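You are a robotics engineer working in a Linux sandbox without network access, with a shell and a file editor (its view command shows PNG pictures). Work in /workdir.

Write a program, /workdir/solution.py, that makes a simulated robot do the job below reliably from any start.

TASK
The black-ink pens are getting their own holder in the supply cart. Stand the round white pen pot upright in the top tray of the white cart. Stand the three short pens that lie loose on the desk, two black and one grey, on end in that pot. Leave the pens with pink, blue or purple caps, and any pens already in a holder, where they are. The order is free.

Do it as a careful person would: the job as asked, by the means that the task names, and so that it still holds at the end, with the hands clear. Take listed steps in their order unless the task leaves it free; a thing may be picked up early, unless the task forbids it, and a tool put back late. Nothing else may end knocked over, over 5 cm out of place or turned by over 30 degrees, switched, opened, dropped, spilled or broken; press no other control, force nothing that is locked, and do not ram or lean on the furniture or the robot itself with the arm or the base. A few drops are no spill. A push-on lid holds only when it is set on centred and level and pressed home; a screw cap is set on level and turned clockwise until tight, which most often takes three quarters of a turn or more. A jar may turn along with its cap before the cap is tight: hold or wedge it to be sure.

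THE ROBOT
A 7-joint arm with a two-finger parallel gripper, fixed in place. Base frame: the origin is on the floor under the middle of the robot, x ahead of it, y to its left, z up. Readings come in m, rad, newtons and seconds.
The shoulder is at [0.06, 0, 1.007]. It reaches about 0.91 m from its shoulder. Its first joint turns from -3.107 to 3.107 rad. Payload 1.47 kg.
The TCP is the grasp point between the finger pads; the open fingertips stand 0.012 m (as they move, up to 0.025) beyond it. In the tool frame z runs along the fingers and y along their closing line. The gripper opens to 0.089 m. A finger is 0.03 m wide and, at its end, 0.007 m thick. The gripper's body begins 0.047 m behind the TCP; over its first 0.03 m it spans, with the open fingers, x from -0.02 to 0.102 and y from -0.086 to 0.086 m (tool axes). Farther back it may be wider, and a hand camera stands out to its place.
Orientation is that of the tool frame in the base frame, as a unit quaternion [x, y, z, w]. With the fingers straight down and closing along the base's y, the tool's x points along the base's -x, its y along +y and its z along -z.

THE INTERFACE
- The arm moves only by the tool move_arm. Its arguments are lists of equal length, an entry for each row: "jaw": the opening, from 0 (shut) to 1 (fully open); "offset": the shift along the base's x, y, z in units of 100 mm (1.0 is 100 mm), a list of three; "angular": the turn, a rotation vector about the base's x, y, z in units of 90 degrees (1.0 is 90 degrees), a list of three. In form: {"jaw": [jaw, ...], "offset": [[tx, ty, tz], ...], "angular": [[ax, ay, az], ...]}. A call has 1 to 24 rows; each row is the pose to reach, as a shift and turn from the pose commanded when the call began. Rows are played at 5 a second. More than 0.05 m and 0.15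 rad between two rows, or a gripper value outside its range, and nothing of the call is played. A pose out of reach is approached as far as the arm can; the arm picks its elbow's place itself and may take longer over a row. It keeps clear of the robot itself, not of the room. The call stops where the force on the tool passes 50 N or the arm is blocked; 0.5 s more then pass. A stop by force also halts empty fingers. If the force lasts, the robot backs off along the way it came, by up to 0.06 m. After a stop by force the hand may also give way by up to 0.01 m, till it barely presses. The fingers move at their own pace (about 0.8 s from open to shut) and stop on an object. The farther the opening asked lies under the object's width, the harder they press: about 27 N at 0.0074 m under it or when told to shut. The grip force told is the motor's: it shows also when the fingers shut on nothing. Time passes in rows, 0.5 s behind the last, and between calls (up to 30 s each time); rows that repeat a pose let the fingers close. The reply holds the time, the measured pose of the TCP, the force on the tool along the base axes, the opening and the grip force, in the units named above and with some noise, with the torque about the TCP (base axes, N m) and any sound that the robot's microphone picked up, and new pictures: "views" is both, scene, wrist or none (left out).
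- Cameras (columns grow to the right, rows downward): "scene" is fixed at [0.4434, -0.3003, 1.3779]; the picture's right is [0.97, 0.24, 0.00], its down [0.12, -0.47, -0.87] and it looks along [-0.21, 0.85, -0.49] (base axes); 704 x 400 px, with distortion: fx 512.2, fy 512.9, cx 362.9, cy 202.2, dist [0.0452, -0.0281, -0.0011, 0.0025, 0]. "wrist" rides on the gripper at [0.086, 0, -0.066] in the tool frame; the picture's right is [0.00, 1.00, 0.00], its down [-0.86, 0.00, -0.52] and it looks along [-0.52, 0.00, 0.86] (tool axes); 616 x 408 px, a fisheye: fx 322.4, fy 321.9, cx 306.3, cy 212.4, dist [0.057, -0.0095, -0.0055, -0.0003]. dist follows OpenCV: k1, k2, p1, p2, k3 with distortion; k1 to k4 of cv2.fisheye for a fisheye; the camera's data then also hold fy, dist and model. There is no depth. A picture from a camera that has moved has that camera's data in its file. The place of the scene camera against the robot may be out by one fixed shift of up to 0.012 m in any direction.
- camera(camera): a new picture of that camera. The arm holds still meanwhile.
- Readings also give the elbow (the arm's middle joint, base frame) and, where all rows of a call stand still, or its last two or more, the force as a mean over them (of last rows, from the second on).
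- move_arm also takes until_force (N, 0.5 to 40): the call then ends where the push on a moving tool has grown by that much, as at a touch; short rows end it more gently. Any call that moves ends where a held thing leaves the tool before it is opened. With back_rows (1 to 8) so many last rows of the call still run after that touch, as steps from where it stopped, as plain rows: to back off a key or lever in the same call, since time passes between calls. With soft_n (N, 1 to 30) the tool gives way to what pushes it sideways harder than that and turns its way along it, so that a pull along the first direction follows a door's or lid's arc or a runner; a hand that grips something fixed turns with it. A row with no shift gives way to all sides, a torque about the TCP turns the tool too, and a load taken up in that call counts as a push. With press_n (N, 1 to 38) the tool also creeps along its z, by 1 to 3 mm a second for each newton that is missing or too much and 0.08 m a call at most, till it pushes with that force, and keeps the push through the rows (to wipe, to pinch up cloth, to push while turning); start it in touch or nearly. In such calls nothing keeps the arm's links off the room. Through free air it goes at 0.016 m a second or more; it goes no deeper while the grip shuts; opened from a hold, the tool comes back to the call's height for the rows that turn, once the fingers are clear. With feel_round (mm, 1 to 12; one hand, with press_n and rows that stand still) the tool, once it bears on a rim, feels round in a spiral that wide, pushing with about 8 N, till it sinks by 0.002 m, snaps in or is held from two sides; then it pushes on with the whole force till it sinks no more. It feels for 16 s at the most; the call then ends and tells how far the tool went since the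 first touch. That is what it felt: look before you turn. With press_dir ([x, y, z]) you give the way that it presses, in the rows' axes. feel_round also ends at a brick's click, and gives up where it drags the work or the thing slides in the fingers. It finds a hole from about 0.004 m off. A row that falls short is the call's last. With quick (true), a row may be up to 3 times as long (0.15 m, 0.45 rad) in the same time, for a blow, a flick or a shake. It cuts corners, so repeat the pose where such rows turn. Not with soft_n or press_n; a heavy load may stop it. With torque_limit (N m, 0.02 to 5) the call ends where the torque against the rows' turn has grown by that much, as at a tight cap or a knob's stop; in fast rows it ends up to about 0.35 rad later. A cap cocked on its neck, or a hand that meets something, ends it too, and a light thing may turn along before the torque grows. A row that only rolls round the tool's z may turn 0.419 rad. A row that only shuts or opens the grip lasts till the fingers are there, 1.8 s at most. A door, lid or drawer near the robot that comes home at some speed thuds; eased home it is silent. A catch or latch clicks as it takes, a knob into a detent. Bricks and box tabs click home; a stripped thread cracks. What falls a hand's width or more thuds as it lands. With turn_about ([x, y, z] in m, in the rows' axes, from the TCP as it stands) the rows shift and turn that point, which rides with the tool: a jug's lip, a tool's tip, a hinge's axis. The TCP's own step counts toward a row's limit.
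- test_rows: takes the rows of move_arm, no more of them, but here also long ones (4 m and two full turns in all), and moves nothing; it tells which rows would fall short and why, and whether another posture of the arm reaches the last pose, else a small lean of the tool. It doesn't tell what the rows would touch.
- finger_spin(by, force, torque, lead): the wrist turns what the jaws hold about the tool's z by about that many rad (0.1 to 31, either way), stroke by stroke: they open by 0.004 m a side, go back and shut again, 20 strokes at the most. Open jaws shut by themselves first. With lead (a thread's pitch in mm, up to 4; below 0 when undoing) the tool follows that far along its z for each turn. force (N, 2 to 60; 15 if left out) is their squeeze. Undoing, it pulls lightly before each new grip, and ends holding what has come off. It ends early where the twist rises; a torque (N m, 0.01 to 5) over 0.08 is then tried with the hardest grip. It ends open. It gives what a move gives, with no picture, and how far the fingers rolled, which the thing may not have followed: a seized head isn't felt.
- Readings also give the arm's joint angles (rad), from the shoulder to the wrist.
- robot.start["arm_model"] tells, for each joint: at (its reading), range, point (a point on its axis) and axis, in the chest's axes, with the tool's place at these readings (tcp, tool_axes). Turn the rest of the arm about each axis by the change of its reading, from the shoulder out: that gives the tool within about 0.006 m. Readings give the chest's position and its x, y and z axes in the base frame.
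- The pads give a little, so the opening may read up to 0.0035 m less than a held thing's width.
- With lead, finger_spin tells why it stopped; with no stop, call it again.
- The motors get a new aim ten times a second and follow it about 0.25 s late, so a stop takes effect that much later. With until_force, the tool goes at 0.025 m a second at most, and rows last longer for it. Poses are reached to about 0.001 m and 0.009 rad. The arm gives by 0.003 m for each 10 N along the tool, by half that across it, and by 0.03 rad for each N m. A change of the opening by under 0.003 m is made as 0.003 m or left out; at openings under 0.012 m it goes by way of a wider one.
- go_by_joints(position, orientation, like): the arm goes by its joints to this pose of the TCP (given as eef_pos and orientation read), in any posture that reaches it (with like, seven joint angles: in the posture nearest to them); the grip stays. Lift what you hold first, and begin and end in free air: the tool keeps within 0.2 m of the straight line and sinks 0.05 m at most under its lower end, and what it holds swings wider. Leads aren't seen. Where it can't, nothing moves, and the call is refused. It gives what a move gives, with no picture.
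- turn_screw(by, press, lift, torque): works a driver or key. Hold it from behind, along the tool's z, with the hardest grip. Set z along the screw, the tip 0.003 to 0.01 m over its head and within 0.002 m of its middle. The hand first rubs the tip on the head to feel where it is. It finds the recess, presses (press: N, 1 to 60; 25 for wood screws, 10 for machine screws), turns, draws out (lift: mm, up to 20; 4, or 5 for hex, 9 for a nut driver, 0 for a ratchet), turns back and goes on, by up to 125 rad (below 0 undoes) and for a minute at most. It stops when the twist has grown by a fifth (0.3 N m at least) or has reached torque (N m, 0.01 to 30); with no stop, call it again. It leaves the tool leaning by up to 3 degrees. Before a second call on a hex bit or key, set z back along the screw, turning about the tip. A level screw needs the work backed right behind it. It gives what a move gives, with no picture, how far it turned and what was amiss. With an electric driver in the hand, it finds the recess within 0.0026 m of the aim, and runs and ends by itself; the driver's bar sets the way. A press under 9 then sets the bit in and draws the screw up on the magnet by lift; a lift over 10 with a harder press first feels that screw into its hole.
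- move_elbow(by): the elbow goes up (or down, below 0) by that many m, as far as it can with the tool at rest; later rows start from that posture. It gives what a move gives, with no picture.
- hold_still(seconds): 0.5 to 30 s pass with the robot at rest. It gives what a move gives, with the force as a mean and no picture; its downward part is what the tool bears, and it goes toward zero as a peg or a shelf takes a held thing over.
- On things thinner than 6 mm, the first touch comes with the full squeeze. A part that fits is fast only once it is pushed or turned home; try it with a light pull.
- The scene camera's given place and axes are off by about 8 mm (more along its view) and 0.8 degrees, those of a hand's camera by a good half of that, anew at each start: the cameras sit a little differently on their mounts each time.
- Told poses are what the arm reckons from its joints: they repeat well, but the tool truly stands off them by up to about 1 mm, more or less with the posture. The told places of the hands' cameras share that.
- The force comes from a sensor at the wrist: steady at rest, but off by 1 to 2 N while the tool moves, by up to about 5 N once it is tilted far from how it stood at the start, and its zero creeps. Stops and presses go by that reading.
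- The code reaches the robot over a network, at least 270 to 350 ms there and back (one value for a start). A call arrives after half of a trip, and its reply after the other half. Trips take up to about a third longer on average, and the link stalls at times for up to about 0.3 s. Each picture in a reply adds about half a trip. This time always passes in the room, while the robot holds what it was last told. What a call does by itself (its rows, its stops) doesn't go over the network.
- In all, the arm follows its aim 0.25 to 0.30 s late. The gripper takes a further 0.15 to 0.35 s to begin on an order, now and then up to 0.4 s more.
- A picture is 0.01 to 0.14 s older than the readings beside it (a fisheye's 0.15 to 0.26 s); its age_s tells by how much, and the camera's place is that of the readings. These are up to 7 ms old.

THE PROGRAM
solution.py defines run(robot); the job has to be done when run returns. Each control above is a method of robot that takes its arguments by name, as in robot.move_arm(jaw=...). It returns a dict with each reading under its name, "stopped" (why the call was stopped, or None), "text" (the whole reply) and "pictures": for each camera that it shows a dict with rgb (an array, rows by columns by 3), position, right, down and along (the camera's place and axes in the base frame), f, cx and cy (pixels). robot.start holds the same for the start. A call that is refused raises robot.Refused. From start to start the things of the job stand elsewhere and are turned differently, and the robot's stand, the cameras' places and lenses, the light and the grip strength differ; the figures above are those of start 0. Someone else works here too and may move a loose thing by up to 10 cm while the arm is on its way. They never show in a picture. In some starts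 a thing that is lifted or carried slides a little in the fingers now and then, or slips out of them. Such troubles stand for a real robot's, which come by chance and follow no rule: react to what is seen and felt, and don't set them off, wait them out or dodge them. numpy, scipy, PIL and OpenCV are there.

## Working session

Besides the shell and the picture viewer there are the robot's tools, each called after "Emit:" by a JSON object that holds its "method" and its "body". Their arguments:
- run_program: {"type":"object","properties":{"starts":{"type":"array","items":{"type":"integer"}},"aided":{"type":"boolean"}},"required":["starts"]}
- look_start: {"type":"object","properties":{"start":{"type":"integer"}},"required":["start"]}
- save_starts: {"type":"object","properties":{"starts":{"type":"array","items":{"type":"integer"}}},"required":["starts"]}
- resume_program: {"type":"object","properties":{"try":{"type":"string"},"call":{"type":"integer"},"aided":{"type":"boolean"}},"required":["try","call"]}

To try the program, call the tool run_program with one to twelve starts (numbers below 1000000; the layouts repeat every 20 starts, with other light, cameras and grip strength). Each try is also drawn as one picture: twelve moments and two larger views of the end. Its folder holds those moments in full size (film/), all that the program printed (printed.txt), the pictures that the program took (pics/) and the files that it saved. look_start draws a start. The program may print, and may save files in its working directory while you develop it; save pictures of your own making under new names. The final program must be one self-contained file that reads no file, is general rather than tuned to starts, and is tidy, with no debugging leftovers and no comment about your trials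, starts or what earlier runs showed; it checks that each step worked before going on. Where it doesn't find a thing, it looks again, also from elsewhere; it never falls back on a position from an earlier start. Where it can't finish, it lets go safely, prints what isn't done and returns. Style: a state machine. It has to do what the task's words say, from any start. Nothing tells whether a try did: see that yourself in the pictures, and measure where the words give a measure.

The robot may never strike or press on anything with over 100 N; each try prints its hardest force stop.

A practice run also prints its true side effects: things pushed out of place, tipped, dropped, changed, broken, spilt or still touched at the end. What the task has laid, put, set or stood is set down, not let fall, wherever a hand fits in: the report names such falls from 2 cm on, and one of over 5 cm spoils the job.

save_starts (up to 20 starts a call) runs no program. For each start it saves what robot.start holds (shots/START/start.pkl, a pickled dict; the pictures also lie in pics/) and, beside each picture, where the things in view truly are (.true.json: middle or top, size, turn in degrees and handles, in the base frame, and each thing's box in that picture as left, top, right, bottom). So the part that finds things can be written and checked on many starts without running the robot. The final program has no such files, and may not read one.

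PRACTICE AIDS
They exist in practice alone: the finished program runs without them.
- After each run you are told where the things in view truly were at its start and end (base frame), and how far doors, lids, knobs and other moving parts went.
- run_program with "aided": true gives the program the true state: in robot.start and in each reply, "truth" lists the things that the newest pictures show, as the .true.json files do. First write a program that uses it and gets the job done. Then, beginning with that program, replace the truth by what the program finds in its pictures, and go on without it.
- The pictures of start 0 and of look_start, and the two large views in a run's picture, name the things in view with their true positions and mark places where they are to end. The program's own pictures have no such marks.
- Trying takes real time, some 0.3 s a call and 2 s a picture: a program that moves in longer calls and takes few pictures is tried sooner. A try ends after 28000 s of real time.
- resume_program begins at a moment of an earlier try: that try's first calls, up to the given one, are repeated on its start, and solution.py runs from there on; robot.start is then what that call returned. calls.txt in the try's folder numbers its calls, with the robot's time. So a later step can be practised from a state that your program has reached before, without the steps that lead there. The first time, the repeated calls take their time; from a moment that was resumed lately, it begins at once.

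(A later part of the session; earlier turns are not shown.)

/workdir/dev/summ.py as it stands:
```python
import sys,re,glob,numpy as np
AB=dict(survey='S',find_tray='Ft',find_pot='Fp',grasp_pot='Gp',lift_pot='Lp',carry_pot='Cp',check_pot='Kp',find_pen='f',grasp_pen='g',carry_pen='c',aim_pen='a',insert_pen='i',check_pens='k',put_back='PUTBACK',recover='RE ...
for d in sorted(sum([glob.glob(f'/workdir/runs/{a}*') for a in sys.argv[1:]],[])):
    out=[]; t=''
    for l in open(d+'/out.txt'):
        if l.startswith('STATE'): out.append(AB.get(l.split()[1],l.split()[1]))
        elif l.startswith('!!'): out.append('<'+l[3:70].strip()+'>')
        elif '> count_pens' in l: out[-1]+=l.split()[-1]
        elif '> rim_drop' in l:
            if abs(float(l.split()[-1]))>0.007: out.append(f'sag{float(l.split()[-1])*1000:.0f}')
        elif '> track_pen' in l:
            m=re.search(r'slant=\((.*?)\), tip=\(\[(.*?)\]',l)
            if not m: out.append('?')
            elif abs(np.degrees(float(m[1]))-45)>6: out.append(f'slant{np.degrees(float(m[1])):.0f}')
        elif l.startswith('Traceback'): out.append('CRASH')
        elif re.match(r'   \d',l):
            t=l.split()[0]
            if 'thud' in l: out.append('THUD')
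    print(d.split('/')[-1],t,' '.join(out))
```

Emit:
{"method": "run_program", "body": {"starts": [60,61,62,64,65,66,73,74,77,78,79,83], "aided": false}}

```text
start 60: the program ran to its end; ended at 291 s after 113 calls; force stops 0; side effects: none; picture: runs/023_start60/film.png
truly, at the start (base frame, m): pen pot middle [0.491, 0.637, 0.809], turned -87.0 degrees; cart top tray top [0.0, 0.6, 0.692], turned 0.0 degrees; drawing pen middle [0.45, 0.362, 0.766], turned 0.0 degrees; drawing pen middle [0.53, 0.392, 0.766], turned 0.0 degrees; fineliner middle [0.6, 0.389, 0.765], turned 0.0 degrees; brush pen cap middle [0.149, 0.593, 0.855], turned 5.0 degrees; brush pen cap middle [0.135, 0.593, 0.855], turned -50.0 degrees; brush pen cap middle [0.164, 0.593, 0.855], turned -50.0 degrees; brush pen cap middle [0.178, 0.593, 0.855], turned 15.0 degrees; brush pen cap middle [0.115, 0.593, 0.855], turned 5.0 degrees; brush pen cap middle [0.1, 0.593, 0.855], turned -35.0 degrees; brush pen cap middle [0.086, 0.593, 0.855], turned -105.0 degrees; brush pen cap middle [0.071, 0.593, 0.855], turned -75.0 degrees; brush pen cap middle [0.135, 0.607, 0.855], turned -70.0 degrees; brush pen cap middle [0.164, 0.607, 0.855], turned 85.0 degrees; brush pen cap middle [0.12, 0.607, 0.855], turned -46.0 degrees
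truly, at the end (base frame, m): pen pot middle [-0.068, 0.616, 0.741], turned -43.0 degrees; cart top tray top [0.0, 0.6, 0.692], turned 0.0 degrees; drawing pen middle [-0.059, 0.625, 0.763], turned 150.0 degrees; drawing pen middle [-0.055, 0.614, 0.763], turned 125.0 degrees; fineliner middle [-0.048, 0.605, 0.766], turned 96.0 degrees; brush pen cap middle [0.056, 0.607, 0.855], turned -58.0 degrees; brush pen cap middle [0.056, 0.622, 0.855], turned -57.0 degrees; brush pen cap middle [0.056, 0.636, 0.855], turned -84.0 degrees; brush pen cap middle [0.071, 0.593, 0.855], turned -75.0 degrees; brush pen cap middle [0.071, 0.612, 0.855], turned 18.0 degrees; brush pen cap middle [0.056, 0.655, 0.855], turned -104.0 degrees; brush pen cap middle [0.071, 0.626, 0.855], turned 0.0 degrees; brush pen cap middle [0.056, 0.67, 0.855], turned -125.0 degrees; brush pen cap middle [0.071, 0.641, 0.855], turned -125.0 degrees; brush pen cap middle [0.086, 0.593, 0.855], turned -105.0 degrees; brush pen cap middle [0.071, 0.655, 0.855], turned 84.0 degrees
The pot stands in the top tray with the three pens in it.

start 61: the program ran to its end; ended at 306 s after 123 calls; force stops 0; side effects: none; picture: runs/023_start61/film.png
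truly, at the start (base frame, m): pen pot middle [0.471, 0.623, 0.809], turned -83.0 degrees; cart top tray top [0.0, 0.55, 0.692], turned 0.0 degrees; drawing pen middle [0.45, 0.312, 0.766], turned 0.0 degrees; drawing pen middle [0.53, 0.342, 0.766], turned 0.0 degrees; fineliner middle [0.6, 0.339, 0.765], turned 0.0 degrees; brush pen cap middle [0.178, 0.543, 0.855], turned 15.0 degrees; brush pen cap middle [0.193, 0.557, 0.855], turned 80.0 degrees; brush pen cap middle [0.164, 0.543, 0.855], turned -50.0 degrees; brush pen cap middle [0.178, 0.557, 0.855], turned -23.0 degrees; brush pen cap middle [0.149, 0.543, 0.855], turned 5.0 degrees; brush pen cap middle [0.164, 0.557, 0.855], turned 85.0 degrees; brush pen cap middle [0.193, 0.572, 0.855], turned -129.0 degrees; brush pen cap middle [0.135, 0.543, 0.855], turned -50.0 degrees; brush pen cap middle [0.178, 0.576, 0.855], turned -160.0 degrees; brush pen cap middle [0.149, 0.562, 0.855], turned -72.0 degrees; brush pen cap middle [0.164, 0.572, 0.855], turned 5.0 degrees
truly, at the end (base frame, m): pen pot middle [-0.065, 0.545, 0.741], turned -35.0 degrees; cart top tray top [0.0, 0.55, 0.692], turned 0.0 degrees; drawing pen middle [-0.056, 0.558, 0.764], turned 142.0 degrees; drawing pen middle [-0.053, 0.546, 0.763], turned 113.0 degrees; fineliner middle [-0.043, 0.536, 0.767], turned 104.0 degrees; brush pen cap middle [0.056, 0.557, 0.855], turned -58.0 degrees; brush pen cap middle [0.056, 0.572, 0.855], turned -57.0 degrees; brush pen cap middle [0.056, 0.586, 0.855], turned -84.0 degrees; brush pen cap middle [0.071, 0.543, 0.855], turned -75.0 degrees; brush pen cap middle [0.056, 0.605, 0.855], turned -104.0 degrees; brush pen cap middle [0.071, 0.562, 0.855], turned 18.0 degrees; brush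 pen cap middle [0.071, 0.576, 0.855], turned 0.0 degrees; brush pen cap middle [0.056, 0.62, 0.855], turned -125.0 degrees; brush pen cap middle [0.071, 0.591, 0.855], turned -125.0 degrees; brush pen cap middle [0.086, 0.543, 0.855], turned -105.0 degrees; brush pen cap middle [0.071, 0.605, 0.855], turned 84.0 degrees
The pot slid in the fingers; taking it anew.
The pot stands in the top tray with the three pens in it.

start 62: the program ran to its end; ended at 288 s after 112 calls; force stops 0; side effects: none; picture: runs/023_start62/film.png
truly, at the start (base frame, m): pen pot middle [0.691, 0.177, 0.809], turned -133.0 degrees; cart top tray top [0.424, 0.495, 0.692], turned -45.0 degrees; drawing pen middle [0.574, 0.009, 0.766], turned -45.0 degrees; drawing pen middle [0.652, -0.027, 0.766], turned -45.0 degrees; fineliner middle [0.7, -0.078, 0.765], turned -45.0 degrees; drawing pen cap middle [0.614, 0.049, 0.766], turned -45.0 degrees
truly, at the end (base frame, m): pen pot middle [0.382, 0.551, 0.741], turned -87.0 degrees; cart top tray top [0.424, 0.495, 0.692], turned -45.0 degrees; drawing pen middle [0.398, 0.553, 0.764], turned 103.0 degrees; drawing pen middle [0.392, 0.543, 0.763], turned 91.0 degrees; fineliner middle [0.392, 0.53, 0.767], turned 62.0 degrees; brush pen cap middle [0.469, 0.461, 0.855], turned -103.0 degrees; brush pen cap middle [0.479, 0.471, 0.855], turned -102.0 degrees; brush pen cap middle [0.489, 0.481, 0.855], turned -129.0 degrees; brush pen cap middle [0.469, 0.44, 0.855], turned -120.0 degrees; brush pen cap middle [0.483, 0.454, 0.855], turned -27.0 degrees; brush pen cap middle [0.493, 0.464, 0.855], turned -45.0 degrees; brush pen cap middle [0.503, 0.495, 0.855], turned -149.0 degrees; brush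 pen cap middle [0.479, 0.429, 0.855], turned -150.0 degrees; brush pen cap middle [0.503, 0.474, 0.855], turned -170.0 degrees; brush pen cap middle [0.513, 0.505, 0.855], turned -170.0 degrees; brush pen cap middle [0.5, 0.45, 0.855], turned -82.0 degrees
The pot stands in the top tray with the three pens in it.

start 64: the program ran to its end; ended at 308 s after 124 calls; force stops 0; side effects: none; picture: runs/023_start64/film.png
truly, at the start (base frame, m): pen pot middle [0.582, 0.576, 0.809], turned 20.0 degrees; cart top tray top [0.05, 0.55, 0.692], turned 0.0 degrees; drawing pen middle [0.5, 0.312, 0.766], turned 0.0 degrees; drawing pen middle [0.58, 0.342, 0.766], turned 0.0 degrees; fineliner middle [0.65, 0.339, 0.765], turned 0.0 degrees
truly, at the end (base frame, m): pen pot middle [-0.018, 0.545, 0.741], turned 72.0 degrees; drawing pen middle [0.002, 0.552, 0.768], turned 128.0 degrees; drawing pen middle [-0.01, 0.562, 0.765], turned 125.0 degrees; fineliner middle [-0.005, 0.539, 0.761], turned 66.0 degrees; brush pen cap middle [0.106, 0.557, 0.855], turned -58.0 degrees; brush pen cap middle [0.106, 0.572, 0.855], turned -57.0 degrees; brush pen cap middle [0.106, 0.586, 0.855], turned -84.0 degrees; brush pen cap middle [0.121, 0.543, 0.855], turned -75.0 degrees; brush pen cap middle [0.106, 0.605, 0.855], turned -104.0 degrees; brush pen cap middle [0.121, 0.562, 0.855], turned 18.0 degrees; brush pen cap middle [0.121, 0.576, 0.855], turned 0.0 degrees; brush pen cap middle [0.106, 0.62, 0.855], turned -125.0 degrees; brush pen cap middle [0.121, 0.591, 0.855], turned -125.0 degrees; brush pen cap middle [0.121, 0.605, 0.855], turned 84.0 degrees; brush pen cap middle [0.136, 0.543, 0.855], turned -105.0 degrees;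 brush pen cap middle [0.106, 0.634, 0.855], turned -96.0 degrees
The pot slid in the fingers; taking it anew.
The pot stands in the top tray with the three pens in it.

start 65: the program ran to its end; ended at 274 s after 111 calls; force stops 0; side effects: none; picture: runs/023_start65/film.png
truly, at the start (base frame, m): pen pot middle [0.588, 0.635, 0.809], turned -178.0 degrees; cart top tray top [0.05, 0.65, 0.692], turned 0.0 degrees; drawing pen middle [0.5, 0.412, 0.766], turned 0.0 degrees; drawing pen middle [0.58, 0.442, 0.766], turned 0.0 degrees; fineliner middle [0.65, 0.439, 0.765], turned 0.0 degrees
truly, at the end (base frame, m): pen pot middle [-0.019, 0.649, 0.741], turned -135.0 degrees; cart top tray top [0.05, 0.65, 0.692], turned 0.0 degrees; drawing pen middle [-0.009, 0.655, 0.763], turned 122.0 degrees; drawing pen middle [-0.007, 0.668, 0.768], turned 123.0 degrees; fineliner middle [-0.004, 0.642, 0.762], turned 103.0 degrees; brush pen cap middle [0.106, 0.657, 0.855], turned -58.0 degrees; brush pen cap middle [0.106, 0.672, 0.855], turned -57.0 degrees; brush pen cap middle [0.121, 0.643, 0.855], turned -75.0 degrees; brush pen cap middle [0.106, 0.686, 0.855], turned -84.0 degrees; brush pen cap middle [0.121, 0.662, 0.855], turned 18.0 degrees; brush pen cap middle [0.121, 0.676, 0.855], turned 0.0 degrees; brush pen cap middle [0.136, 0.643, 0.855], turned -105.0 degrees; brush pen cap middle [0.106, 0.705, 0.855], turned -104.0 degrees; brush pen cap middle [0.121, 0.691, 0.855], turned -125.0 degrees; brush pen cap middle [0.141, 0.657, 0.855], turned -9.0 degrees; brush pen cap middle [0.136, 0.672, 0.855], turned -37.0 degrees
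The pot stands in the top tray with the three pens in it.

start 66: the program ran to its end; ended at 281 s after 111 calls; force stops 0; side effects: none; picture: runs/023_start66/film.png
truly, at the start (base frame, m): pen pot middle [0.558, 0.646, 0.809], turned -113.0 degrees; cart top tray top [0.0, 0.6, 0.692], turned 0.0 degrees; drawing pen middle [0.45, 0.362, 0.766], turned 0.0 degrees; drawing pen middle [0.53, 0.392, 0.766], turned 0.0 degrees; fineliner middle [0.6, 0.389, 0.765], turned 0.0 degrees; brush pen cap middle [0.149, 0.593, 0.855], turned 5.0 degrees; brush pen cap middle [0.135, 0.593, 0.855], turned -50.0 degrees; brush pen cap middle [0.164, 0.593, 0.855], turned -50.0 degrees; brush pen cap middle [0.115, 0.593, 0.855], turned 5.0 degrees; brush pen cap middle [0.178, 0.593, 0.855], turned 15.0 degrees; brush pen cap middle [0.1, 0.593, 0.855], turned -35.0 degrees; brush pen cap middle [0.086, 0.593, 0.855], turned -105.0 degrees; brush pen cap middle [0.071, 0.593, 0.855], turned -75.0 degrees; brush pen cap middle [0.135, 0.607, 0.855], turned -70.0 degrees; brush pen cap middle [0.164, 0.607, 0.855], turned 85.0 degrees; brush pen cap middle [0.12, 0.607, 0.855], turned -46.0 degrees
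truly, at the end (base frame, m): pen pot middle [-0.065, 0.602, 0.741], turned -64.0 degrees; cart top tray top [0.0, 0.6, 0.692], turned 0.0 degrees; drawing pen middle [-0.053, 0.603, 0.763], turned 135.0 degrees; drawing pen middle [-0.052, 0.617, 0.768], turned 127.0 degrees; fineliner middle [-0.049, 0.592, 0.763], turned 101.0 degrees; brush pen cap middle [0.056, 0.607, 0.855], turned -58.0 degrees; brush pen cap middle [0.056, 0.622, 0.855], turned -57.0 degrees; brush pen cap middle [0.056, 0.636, 0.855], turned -84.0 degrees; brush pen cap middle [0.071, 0.593, 0.855], turned -75.0 degrees; brush pen cap middle [0.071, 0.612, 0.855], turned 18.0 degrees; brush pen cap middle [0.056, 0.655, 0.855], turned -104.0 degrees; brush pen cap middle [0.071, 0.626, 0.855], turned 0.0 degrees; brush pen cap middle [0.056, 0.67, 0.855], turned -125.0 degrees; brush pen cap middle [0.071, 0.641, 0.855], turned -125.0 degrees; brush pen cap middle [0.086, 0.593, 0.855], turned -105.0 degrees; brush pen cap middle [0.071, 0.655, 0.855], turned 84.0 degrees
The pot stands in the top tray with the three pens in it.

start 73: the program ran to its end; ended at 296 s after 112 calls; force stops 0; side effects: none; picture: runs/023_start73/film.png
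truly, at the start (base frame, m): pen pot middle [0.707, 0.162, 0.809], turned -99.0 degrees; cart top tray top [0.353, 0.424, 0.692], turned -45.0 degrees; drawing pen middle [0.503, -0.062, 0.766], turned -45.0 degrees; drawing pen middle [0.581, -0.097, 0.766], turned -45.0 degrees; fineliner middle [0.629, -0.149, 0.765], turned -45.0 degrees; brush pen cap middle [0.474, 0.293, 0.855], turned -30.0 degrees; brush pen cap middle [0.464, 0.303, 0.855], turned -95.0 degrees; brush pen cap middle [0.495, 0.293, 0.855], turned 35.0 degrees; drawing pen cap middle [0.543, -0.022, 0.766], turned -45.0 degrees; brush pen cap middle [0.485, 0.303, 0.855], turned -68.0 degrees; brush pen cap middle [0.454, 0.314, 0.855], turned -40.0 degrees; brush pen cap middle [0.474, 0.314, 0.855], turned 40.0 degrees; brush pen cap middle [0.505, 0.303, 0.855], turned -174.0 degrees; brush pen cap middle [0.443, 0.324, 0.855], turned -95.0 degrees; brush pen cap middle [0.498, 0.317, 0.855], turned 155.0 degrees; brush pen cap middle [0.468, 0.327, 0.855], turned -117.0 degrees
truly, at the end (base frame, m): pen pot middle [0.312, 0.469, 0.741], turned -51.0 degrees; drawing pen middle [0.327, 0.472, 0.764], turned 100.0 degrees; drawing pen middle [0.322, 0.449, 0.768], turned 83.0 degrees; fineliner middle [0.322, 0.462, 0.761], turned 77.0 degrees; brush pen cap middle [0.398, 0.39, 0.855], turned -103.0 degrees; brush pen cap middle [0.408, 0.4, 0.855], turned -102.0 degrees; brush pen cap middle [0.419, 0.41, 0.855], turned -129.0 degrees; brush pen cap middle [0.432, 0.424, 0.855], turned -149.0 degrees; brush pen cap middle [0.398, 0.369, 0.855], turned -120.0 degrees; brush pen cap middle [0.412, 0.383, 0.855], turned -27.0 degrees; brush pen cap middle [0.422, 0.393, 0.855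], turned -45.0 degrees; brush pen cap middle [0.442, 0.434, 0.855], turned -170.0 degrees; brush pen cap middle [0.432, 0.403, 0.855], turned -170.0 degrees; brush pen cap middle [0.443, 0.413, 0.855], turned 39.0 degrees; brush pen cap middle [0.453, 0.444, 0.855], turned -141.0 degrees; brush pen cap middle [0.409, 0.359, 0.855], turned -150.0 degrees
The pot stands in the top tray with the three pens in it.

start 74: the program ran to its end; ended at 312 s after 124 calls; force stops 0; side effects: none; picture: runs/023_start74/film.png
truly, at the start (base frame, m): pen pot middle [0.785, 0.074, 0.809], turned 135.0 degrees; cart top tray top [0.353, 0.424, 0.692], turned -45.0 degrees; drawing pen middle [0.503, -0.062, 0.766], turned -45.0 degrees; drawing pen middle [0.581, -0.097, 0.766], turned -45.0 degrees; fineliner middle [0.629, -0.149, 0.765], turned -45.0 degrees; drawing pen cap middle [0.543, -0.022, 0.766], turned -45.0 degrees
truly, at the end (base frame, m): pen pot middle [0.313, 0.464, 0.741], turned -170.0 degrees; drawing pen middle [0.324, 0.461, 0.763], turned 83.0 degrees; drawing pen middle [0.329, 0.471, 0.765], turned 89.0 degrees; fineliner middle [0.319, 0.448, 0.762], turned 60.0 degrees; brush pen cap middle [0.398, 0.39, 0.855], turned -103.0 degrees; brush pen cap middle [0.408, 0.4, 0.855], turned -102.0 degrees; brush pen cap middle [0.419, 0.41, 0.855], turned -129.0 degrees; brush pen cap middle [0.432, 0.424, 0.855], turned -149.0 degrees; brush pen cap middle [0.398, 0.369, 0.855], turned -120.0 degrees; brush pen cap middle [0.412, 0.383, 0.855], turned -27.0 degrees; brush pen cap middle [0.422, 0.393, 0.855], turned -45.0 degrees; brush pen cap middle [0.442, 0.434, 0.855], turned -170.0 degrees; brush pen cap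 middle [0.432, 0.403, 0.855], turned -170.0 degrees; brush pen cap middle [0.443, 0.413, 0.855], turned 39.0 degrees; brush pen cap middle [0.453, 0.444, 0.855], turned -141.0 degrees; brush pen cap middle [0.409, 0.359, 0.855], turned -150.0 degrees
The pot stands in the top tray with the three pens in it.

start 77: the program ran to its end; ended at 285 s after 111 calls; force stops 0; side effects: none; picture: runs/023_start77/film.png
truly, at the start (base frame, m): pen pot middle [0.575, 0.254, 0.809], turned 62.0 degrees; cart top tray top [0.05, 0.6, 0.692], turned 0.0 degrees; drawing pen middle [0.5, 0.362, 0.766], turned 0.0 degrees; drawing pen middle [0.58, 0.392, 0.766], turned 0.0 degrees; fineliner middle [0.65, 0.389, 0.765], turned 0.0 degrees
truly, at the end (base frame, m): pen pot middle [-0.022, 0.597, 0.741], turned 134.0 degrees; cart top tray top [0.05, 0.6, 0.692], turned 0.0 degrees; drawing pen middle [-0.009, 0.596, 0.763], turned 123.0 degrees; drawing pen middle [-0.011, 0.609, 0.764], turned 141.0 degrees; fineliner middle [-0.002, 0.585, 0.766], turned 94.0 degrees; brush pen cap middle [0.106, 0.607, 0.855], turned -58.0 degrees; brush pen cap middle [0.106, 0.622, 0.855], turned -57.0 degrees; brush pen cap middle [0.106, 0.636, 0.855], turned -84.0 degrees; brush pen cap middle [0.121, 0.593, 0.855], turned -75.0 degrees; brush pen cap middle [0.106, 0.655, 0.855], turned -104.0 degrees; brush pen cap middle [0.121, 0.612, 0.855], turned 18.0 degrees; brush pen cap middle [0.121, 0.626, 0.855], turned 0.0 degrees; brush pen cap middle [0.106, 0.67, 0.855], turned -125.0 degrees; brush pen cap middle [0.121, 0.641, 0.855], turned -125.0 degrees; brush pen cap middle [0.121, 0.655, 0.855], turned 84.0 degrees; brush pen cap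 middle [0.106, 0.684, 0.855], turned -96.0 degrees
The pot stands in the top tray with the three pens in it.

start 78: the program ran to its end; ended at 308 s after 116 calls; force stops 0; side effects: none; picture: runs/023_start78/film.png
truly, at the start (base frame, m): pen pot middle [0.67, 0.179, 0.809], turned 12.0 degrees; cart top tray top [0.389, 0.46, 0.692], turned -45.0 degrees; drawing pen middle [0.539, -0.027, 0.766], turned -45.0 degrees; drawing pen middle [0.617, -0.062, 0.766], turned -45.0 degrees; fineliner middle [0.664, -0.113, 0.765], turned -45.0 degrees; brush pen cap middle [0.51, 0.328, 0.855], turned -30.0 degrees; brush pen cap middle [0.499, 0.339, 0.855], turned -95.0 degrees; brush pen cap middle [0.489, 0.349, 0.855], turned -40.0 degrees; brush pen cap middle [0.479, 0.359, 0.855], turned -95.0 degrees; brush pen cap middle [0.465, 0.373, 0.855], turned -40.0 degrees; brush pen cap middle [0.531, 0.328, 0.855], turned 35.0 degrees; brush pen cap middle [0.454, 0.384, 0.855], turned -80.0 degrees; brush pen cap middle [0.52, 0.339, 0.855], turned -68.0 degrees; brush pen cap middle [0.51, 0.349, 0.855], turned 40.0 degrees; brush pen cap middle [0.444, 0.394, 0.855], turned -150.0 degrees; brush pen cap middle [0.489, 0.37, 0.855], turned -115.0 degrees
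truly, at the end (base frame, m): pen pot middle [0.391, 0.511, 0.741], turned 57.0 degrees; drawing pen middle [0.402, 0.506, 0.763], turned 92.0 degrees; drawing pen middle [0.406, 0.516, 0.764], turned 104.0 degrees; fineliner middle [0.402, 0.492, 0.766], turned 51.0 degrees; brush pen cap middle [0.444, 0.435, 0.855], turned -102.0 degrees; brush pen cap middle [0.454, 0.446, 0.855], turned -129.0 degrees; brush pen cap middle [0.434, 0.425, 0.855], turned -103.0 degrees; brush pen cap middle [0.468, 0.459, 0.855], turned -149.0 degrees; brush pen cap middle [0.478, 0.469, 0.855], turned -170.0 degrees; brush pen cap middle [0.458, 0.428, 0.855], turned -45.0 degrees; brush pen cap middle [0.447, 0.418, 0.855], turned -27.0 degrees; brush pen cap middle [0.488, 0.48, 0.855], turned -141.0 degrees; brush pen cap middle [0.468, 0.439, 0.855], turned -170.0 degrees; brush pen cap middle [0.434, 0.404, 0.855], turned -120.0 degrees; brush pen cap middle [0.478, 0.449, 0.855], turned 39.0 degrees; brush pen cap middle [0.498, 0.49, 0.855], turned -138.0 degrees
The pot stands in the top tray with the three pens in it.

start 79: the program ran to its end; ended at 368 s after 176 calls; force stops 0; side effects: none; picture: runs/023_start79/film.png
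truly, at the start (base frame, m): pen pot middle [0.508, 0.237, 0.809], turned 87.0 degrees; cart top tray top [0.05, 0.6, 0.692], turned 0.0 degrees; drawing pen middle [0.5, 0.362, 0.766], turned 0.0 degrees; drawing pen middle [0.58, 0.392, 0.766], turned 0.0 degrees; fineliner middle [0.65, 0.389, 0.765], turned 0.0 degrees; brush pen cap middle [0.121, 0.593, 0.855], turned -75.0 degrees; brush pen cap middle [0.136, 0.593, 0.855], turned -105.0 degrees; brush pen cap middle [0.15, 0.593, 0.855], turned -35.0 degrees; brush pen cap middle [0.165, 0.593, 0.855], turned 5.0 degrees; brush pen cap middle [0.106, 0.607, 0.855], turned -58.0 degrees; brush pen cap middle [0.141, 0.607, 0.855], turned -9.0 degrees; brush pen cap middle [0.185, 0.593, 0.855], turned -50.0 degrees; brush pen cap middle [0.155, 0.607, 0.855], turned -160.0 degrees; brush pen cap middle [0.121, 0.612, 0.855], turned 18.0 degrees; brush pen cap middle [0.17, 0.607, 0.855], turned -46.0 degrees; brush pen cap middle [0.199, 0.593, 0.855], turned 5.0 degrees
truly, at the end (base frame, m): pen pot middle [0.508, 0.237, 0.809], turned 87.0 degrees; cart top tray top [0.05, 0.6, 0.692], turned 0.0 degrees; drawing pen middle [0.5, 0.362, 0.766], turned 0.0 degrees; drawing pen middle [0.58, 0.392, 0.766], turned 0.0 degrees; fineliner middle [0.65, 0.389, 0.765], turned 0.0 degrees; drawing pen cap middle [0.5, 0.418, 0.766], turned 0.0 degrees; drawing pen cap middle [0.58, 0.448, 0.766], turned 0.0 degrees; fineliner cap middle [0.65, 0.443, 0.766], turned 0.0 degrees
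Not finished: the step FIND_POT keeps failing.
The pot does not stand in the tray.
3 of the 3 pens do not stand in the pot.

start 83: the program ran to its end; ended at 283 s after 112 calls; force stops 0; side effects: none; picture: runs/023_start83/film.png
truly, at the start (base frame, m): pen pot middle [0.786, 0.083, 0.809], turned -180.0 degrees; cart top tray top [0.389, 0.46, 0.692], turned -45.0 degrees; drawing pen middle [0.539, -0.027, 0.766], turned -45.0 degrees; drawing pen middle [0.617, -0.062, 0.766], turned -45.0 degrees; fineliner middle [0.664, -0.113, 0.765], turned -45.0 degrees; brush pen cap middle [0.434, 0.425, 0.855], turned -103.0 degrees; brush pen cap middle [0.434, 0.404, 0.855], turned -120.0 degrees; brush pen cap middle [0.444, 0.435, 0.855], turned -102.0 degrees; brush pen cap middle [0.444, 0.394, 0.855], turned -150.0 degrees; brush pen cap middle [0.447, 0.418, 0.855], turned -27.0 degrees; brush pen cap middle [0.454, 0.446, 0.855], turned -129.0 degrees; brush pen cap middle [0.458, 0.428, 0.855], turned -45.0 degrees; brush pen cap middle [0.454, 0.384, 0.855], turned -80.0 degrees; brush pen cap middle [0.458, 0.401, 0.855], turned -54.0 degrees; brush pen cap middle [0.464, 0.415, 0.855], turned -82.0 degrees; brush pen cap middle [0.468, 0.439, 0.855], turned -170.0 degrees
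truly, at the end (base frame, m): pen pot middle [0.345, 0.505, 0.741], turned -122.0 degrees; cart top tray top [0.389, 0.46, 0.692], turned -45.0 degrees; drawing pen middle [0.363, 0.499, 0.767], turned 88.0 degrees; drawing pen middle [0.366, 0.511, 0.768], turned 85.0 degrees; fineliner middle [0.359, 0.488, 0.766], turned 56.0 degrees; brush pen cap middle [0.434, 0.425, 0.855], turned -103.0 degrees; brush pen cap middle [0.444, 0.435, 0.855], turned -102.0 degrees; brush pen cap middle [0.454, 0.446, 0.855], turned -129.0 degrees; brush pen cap middle [0.468, 0.459, 0.855], turned -149.0 degrees; brush pen cap middle [0.434, 0.404, 0.855], turned -120.0 degrees; brush pen cap middle [0.447, 0.418, 0.855], turned -27.0 degrees; brush pen cap middle [0.458, 0.428, 0.855], turned -45.0 degrees; brush pen cap middle [0.478, 0.469, 0.855], turned -170.0 degrees; brush pen cap middle [0.468, 0.439, 0.855], turned -170.0 degrees; brush pen cap middle [0.478, 0.449, 0.855], turned 39.0 degrees; brush pen cap middle [0.488, 0.48, 0.855], turned -141.0 degrees
CARRY_POT: stopped in row 6: the held thing left the tool; the commanded pose is now the m
The pot stands in the top tray with the three pens in it.
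```

```bash
cd /workdir/dev; cat ../runs/023_start79/out.txt | head -80; ls ../runs/023_start79; python summ.py 023 | tail -60
```

```text
   0.0 [0.1231 0.4991 1.0934] [180.   0.] F [0.0, 0.0, 0.0] op 0.0888 0.1 [ 1.44  0.09  0.    1.57  0.    1.48 -1.7 ]  
STATE survey
   2.9 [0.477  0.276  1.1497] [33. 42.] F [-0.1, 0.3, 0.2] op 0.0888 0.0 [ 0.6  -0.42 -0.01  2.26 -0.02  0.57  0.01]  
   4.0 [0.4771 0.2762 1.1497] [33. 42.] F [0.0, 0.2, 0.1] op 0.0888 0.1 [ 0.6  -0.42 -0.01  2.26 -0.02  0.57  0.01]  
   5.7 [0.3205 0.4269 1.1507] [58. 42.] F [0.3, -0.1, 0.0] op 0.0888 0.0 [ 0.99 -0.43  0.03  2.26  0.02  0.58 -0.01]  
   6.8 [0.3212 0.4269 1.1497] [59. 42.] F [0.0, -0.1, -0.1] op 0.0888 0.0 [ 1.   -0.42  0.02  2.26  0.02  0.57 -0.02]  
   9.4 [0.117  0.4961 1.1505] [84. 42.] F [0.0, -0.1, 0.3] op 0.0888 0.1 [ 1.42 -0.43  0.03  2.25  0.02  0.58 -0.01]  
   11.3 [0.117  0.4962 1.1504] [84. 42.] F [-0.1, 0.1, 0.2] op 0.0888 0.0 [ 1.42 -0.42  0.03  2.25  0.02  0.58 -0.01]  
    > mount_error 3 [ 0.0038  0.0013 -0.0035]
    > find_tray 3 Tray(centre=([0.6144, 0.3589, 0.792 ]), angle=(0.015), score=(0.21252835))
    > find_tray 3 Tray(centre=([0.0588, 0.5944, 0.792 ]), angle=(-0.015), score=(0.319796))
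    > find_tray 3 Tray(centre=([0.0473, 0.5982, 0.792 ]), angle=(0.0), score=(0.49677756))
    > find_pot_on_desk 3 Pot(rim=([0.5085, 0.2382, 0.858 ]), score=(0.8796665))
    > find_pot_on_desk 3 None
    > find_pot_on_desk 3 Pot(rim=([0.196 , 0.6777, 0.858 ]), score=(0.173653))
STATE find_tray
   18.6 [0.0498 0.4996 1.0999] [91. 35.] F [0.2, 0.0, 0.4] op 0.0888 0.0 [ 1.61 -0.36 -0.02  2.27 -0.01  0.61  0.01]  
   19.7 [0.0497 0.4995 1.0998] [91. 35.] F [0.3, 0.2, 0.3] op 0.0888 0.1 [ 1.61 -0.36 -0.02  2.27 -0.01  0.61  0.  ]  
    > find_tray 4 Tray(centre=([0.0462, 0.5987, 0.792 ]), angle=(0.0), score=(0.48481458))
STATE find_pot
   24.5 [0.5894 0.2821 1.0997] [28. 42.] F [-0.1, -0.1, -0.1] op 0.0888 0.1 [ 0.49 -0.06 -0.    2.06 -0.    0.42  0.01]  
   26.4 [0.5896 0.2809 1.0999] [28. 42.] F [0.0, 0.1, -0.1] op 0.0888 0.1 [ 0.49 -0.06 -0.    2.06 -0.    0.42  0.  ]  
    > find_pot_on_desk 5 None
    > find_pot_in_tray 5 None
   28.7 [0.6598 0.0294 1.0998] [ 3. 42.] F [-0.1, 0.2, 0.0] op 0.0888 0.1 [ 0.26 -0.06 -0.21  2.05 -0.02  0.42  0.  ]  
   29.8 [0.6597 0.0314 1.0999] [ 3. 42.] F [-0.3, 0.2, 0.1] op 0.0888 0.1 [ 0.26 -0.06 -0.2   2.05 -0.03  0.42  0.02]  
    > find_pot_on_desk 6 None
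    > find_pot_in_tray 6 None
   33.4 [0.4228 0.4772 1.0996] [53. 42.] F [0.3, 0.0, 0.0] op 0.0888 0.0 [ 0.86 -0.06  0.06  2.06  0.02  0.41 -0.02]  
   35.3 [0.4216 0.4791 1.0998] [53. 42.] F [0.1, 0.0, 0.0] op 0.0888 0.0 [ 0.86 -0.06  0.06  2.06  0.01  0.41 -0.01]  
    > find_pot_on_desk 7 None
    > find_pot_in_tray 7 None
   37.9 [0.5018 0.2339 1.1006] [28. 28.] F [0.3, 0.2, -0.2] op 0.0888 0.0 [ 0.48 -0.29  0.    2.14  0.    0.81 -0.  ]  
   39.0 [0.5018 0.2349 1.0995] [28. 28.] F [0.0, -0.1, 0.1] op 0.0888 0.0 [ 0.48 -0.29  0.    2.14  0.    0.8  -0.  ]  
    > find_pot_on_desk 8 Pot(rim=([0.5083, 0.2382, 0.858 ]), score=(0.8750494))
    > find_pot_in_tray 8 None
    > mount_error 8 [0.     0.     0.0002]
STATE grasp_pot
    > low_route 8 [([0.5083, 0.2382, 0.935 ]), ([0.3242, 0.5347, 0.935 ]), ([-0.023 ,  0.5347,  0.935 ]), ([-0.023 ,  0.5975,  0.935 ])]
   43.7 [0.4891 0.2278 0.8985] [28. 24.] F [0.1, 0.4, 0.1] op 0.0888 0.1 [ 0.47 -0.06  0.02  2.5  -0.    0.28  0.  ]  
   44.8 [0.4892 0.2279 0.8989] [28. 24.] F [0.1, 0.1, -0.1] op 0.0888 0.2 [ 0.47 -0.06  0.02  2.5  -0.    0.28  0.  ]  
    > find_pot_on_desk 9 None
STATE find_pot
   46.6 [0.49   0.2283 0.9203] [28. 24.] F [0.0, 0.2, -0.1] op 0.0888 0.0 [ 0.47 -0.11  0.02  2.47  0.01  0.36 -0.01]  
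   48.7 [0.4897 0.2281 1.0503] [28. 24.] F [0.0, 0.2, 0.0] op 0.0888 0.2 [ 0.46 -0.28  0.02  2.24  0.01  0.76 -0.01]  
   50.3 [0.59   0.2815 1.0998] [28. 42.] F [-0.2, 0.4, 0.4] op 0.0888 0.0 [ 0.45 -0.06  0.04  2.05  0.01  0.42 -0.01]  
   51.4 [0.5902 0.281  1.0999] [28. 42.] F [-0.1, 0.3, 0.2] op 0.0888 0.1 [ 0.45 -0.06  0.03  2.06  0.01  0.41 -0.01]  
    > find_pot_on_desk 10 None
    > find_pot_in_tray 10 None
   54.5 [0.6589 0.0303 1.0994] [ 3. 42.] F [-0.2, 0.0, 0.2] op 0.0888 0.1 [ 0.22 -0.06 -0.17  2.06 -0.02  0.41  0.01]  
   55.6 [0.6589 0.0308 1.0993] [ 3. 42.] F [0.0, 0.3, -0.1] op 0.0888 0.0 [ 0.22 -0.06 -0.17  2.06 -0.02  0.41  0.02]  
    > find_pot_on_desk 11 None
    > find_pot_in_tray 11 None
   58.6 [0.4197 0.4804 1.1001] [53. 42.] F [0.1, 0.4, 0.2] op 0.0888 0.0 [ 0.88 -0.06  0.05  2.05 -0.01  0.42  0.01]  
   59.7 [0.4214 0.4792 1.1002] [53. 42.] F [0.0, 0.2, -0.2] op 0.0888 0.0 [ 0.88 -0.06  0.05  2.05 -0.    0.42  0.01]  
    > find_pot_on_desk 12 None
    > find_pot_in_tray 12 None
   63.1 [0.5015 0.2352 1.0999] [28. 28.] F [-0.2, 0.1, 0.2] op 0.0888 0.1 [ 0.48 -0.29  0.01  2.14 -0.    0.8   0.  ]  
   65.0 [0.5017 0.234  1.1   ] [28. 28.] F [-0.3, 0.5, 0.0] op 0.0888 0.1 [ 0.48 -0.29  0.01  2.14 -0.    0.8   0.  ]  
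    > find_pot_on_desk 13 Pot(rim=([0.5081, 0.2377, 0.858 ]), score=(0.8908149))
    > find_pot_in_tray 13 None
    > mount_error 13 [0. 0. 0.]
STATE grasp_pot
    > low_route 13 [([0.5081, 0.2377, 0.935 ]), ([0.3242, 0.5347, 0.935 ]), ([-0.023 ,  0.5347,  0.935 ]), ([-0.023 ,  0.5975,  0.935 ])]
   69.1 [0.4895 0.2286 0.8986] [28. 24.] F [0.0, 0.4, -0.1] op 0.0888 0.1 [ 0.47 -0.06  0.02  2.5   0.    0.28  0.  ]  
   70.1 [0.4896 0.2286 0.8989] [28. 24.] F [-0.1, 0.3, 0.0] op 0.0888 0.1 [ 0.47 -0.06  0.02  2.49  0.    0.28  0.  ]  
    > find_pot_on_desk 14 None
STATE find_pot
   71.9 [0.4897 0.2288 0.9199] [28. 24.] F [-0.1, 0.3, -0.1] op 0.0888 0.0 [ 0.47 -0.11  0.02  2.47  0.    0.35 -0.  ]  
   74.1 [0.4895 0.2283 1.0495] [28. 24.] F [0.1, 0.3, 0.3] op 0.0888 0.1 [ 0.46 -0.28  0.03  2.24  0.01  0.75 -0.  ]  
   75.6 [0.5901 0.2814 1.0993] [28. 42.] F [0.4, 0.3, 0.4] op 0.0888 0.0 [ 0.45 -0.06  0.04  2.06  0.    0.41 -0.  ]  
   76.8 [0.5897 0.2812 1.0999] [28. 42.] F [-0.1, 0.3, 0.0] op 0.0888 0.1 [ 0.45 -0.06  0.04  2.06  0.    0.41  0.  ]  
    > find_pot_on_desk 15 None
    > find_pot_in_tray 15 None
   79.2 [0.6592 0.0285 1.0998] [ 3. 42.] F [0.2, 0.4, 0.0] op 0.0888 0.1 [ 0.22 -0.06 -0.17  2.06 -0.02  0.42  0.01]  
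   80.3 [0.6593 0.0305 1.0996] [ 3. 42.] F [0.0, 0.4, -0.1] op 0.0888 0.1 [ 0.22 -0.06 -0.17  2.06 -0.02  0.42  0.01]  
    > find_pot_on_desk 16 None
    > find_pot_in_tray 16 None
   82.9 [0.4197 0.4799 1.0995] [53. 42.] F [0.1, 0.6, 0.0] op 0.0888 0.1 [ 0.88 -0.06  0.04  2.06  0.01  0.41 -0.  ]  
   84.0 [0.4216 0.4788 1.0997] [53. 42.] F [-0.2, 0.3, 0.1] op 0.0888 0.0 [ 0.88 -0.06  0.04  2.06  0.    0.42  0.  ]  
calls.txt
film
film.png
log.pkl
out.txt
pics
printed.txt
solution.py
023_start60 291.3 S Ft Fp Gp Lp Cp Kp f g c a slant37 i slant37 k1 f g c a i k2 f g c a i k23 <The pot stands in the top tray with the three pens in it.>
023_start61 305.5 S Ft Fp Gp Lp sag33 <The pot slid in the fingers; taking it anew.> PUTBACK Gp Lp Cp Kp f g c a i k1 f g c a slant38 i slant38 k2 f g c a i k3 <The pot stands in the top tray with the three pens in it.>
023_start62 287.5 S Ft Fp Gp Gp Lp Cp Kp f g c a i k1 f g c a i k2 f g c a slant60 i k3 <The pot stands in the top tray with the three pens in it.>
023_start64 307.8 S Ft Fp Gp Lp sag45 <The pot slid in the fingers; taking it anew.> PUTBACK Gp Lp Cp Kp f g c a i k1 f g c a i k2 f g c a i k3 <The pot stands in the top tray with the three pens in it.>
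023_start65 274.0 S Ft Fp Gp Lp Cp Kp f g c a i k1 f g c a i k2 f g c a i k3 <The pot stands in the top tray with the three pens in it.>
023_start66 281.0 S Ft Fp Gp Lp Cp Kp f g c a i k1 f g c a i k2 f g c a i k3 <The pot stands in the top tray with the three pens in it.>
023_start73 295.6 S Ft Fp Gp Lp Cp Kp f g c a i k1 f g c a i k2 f g c a i k3 <The pot stands in the top tray with the three pens in it.>
023_start74 311.4 S Ft Fp Gp Lp Cp Kp f g c a i k1 f g c a i k2 f g c a i k3 <The pot stands in the top tray with the three pens in it.>
023_start77 285.3 S Ft Fp Gp Lp Cp Kp f g c a i k1 f g c a i k2 f g c a i k3 <The pot stands in the top tray with the three pens in it.>
023_start78 307.4 S Ft Ft Fp Gp Lp Cp Kp f g c a i k1 f g c a slant36 i slant36 k2 f g c a i k3 <The pot stands in the top tray with the three pens in it.>
023_start79 367.9 S Ft Fp Gp Fp Gp Fp Gp Fp Gp Fp Gp Fp Gp Fp Gp Fp Gp Fp Gp Fp Gp Fp Gp Fp Gp Fp Gp Fp Gp <Not finished: the step FIND_POT keeps failing.> <The pot does not stand in the tray.> <3 of the 3 pens do not stand in the pot.>
023_start83 283.1 S Ft Fp Gp Lp Cp <CARRY_POT: stopped in row 6: the held thing left the tool; the comm> RECOVER Fp Kp f g c a slant38 i slant39 k1 f g c a i k2 f g c a i k3 <The pot stands in the top tray with the three pens in it.>
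```

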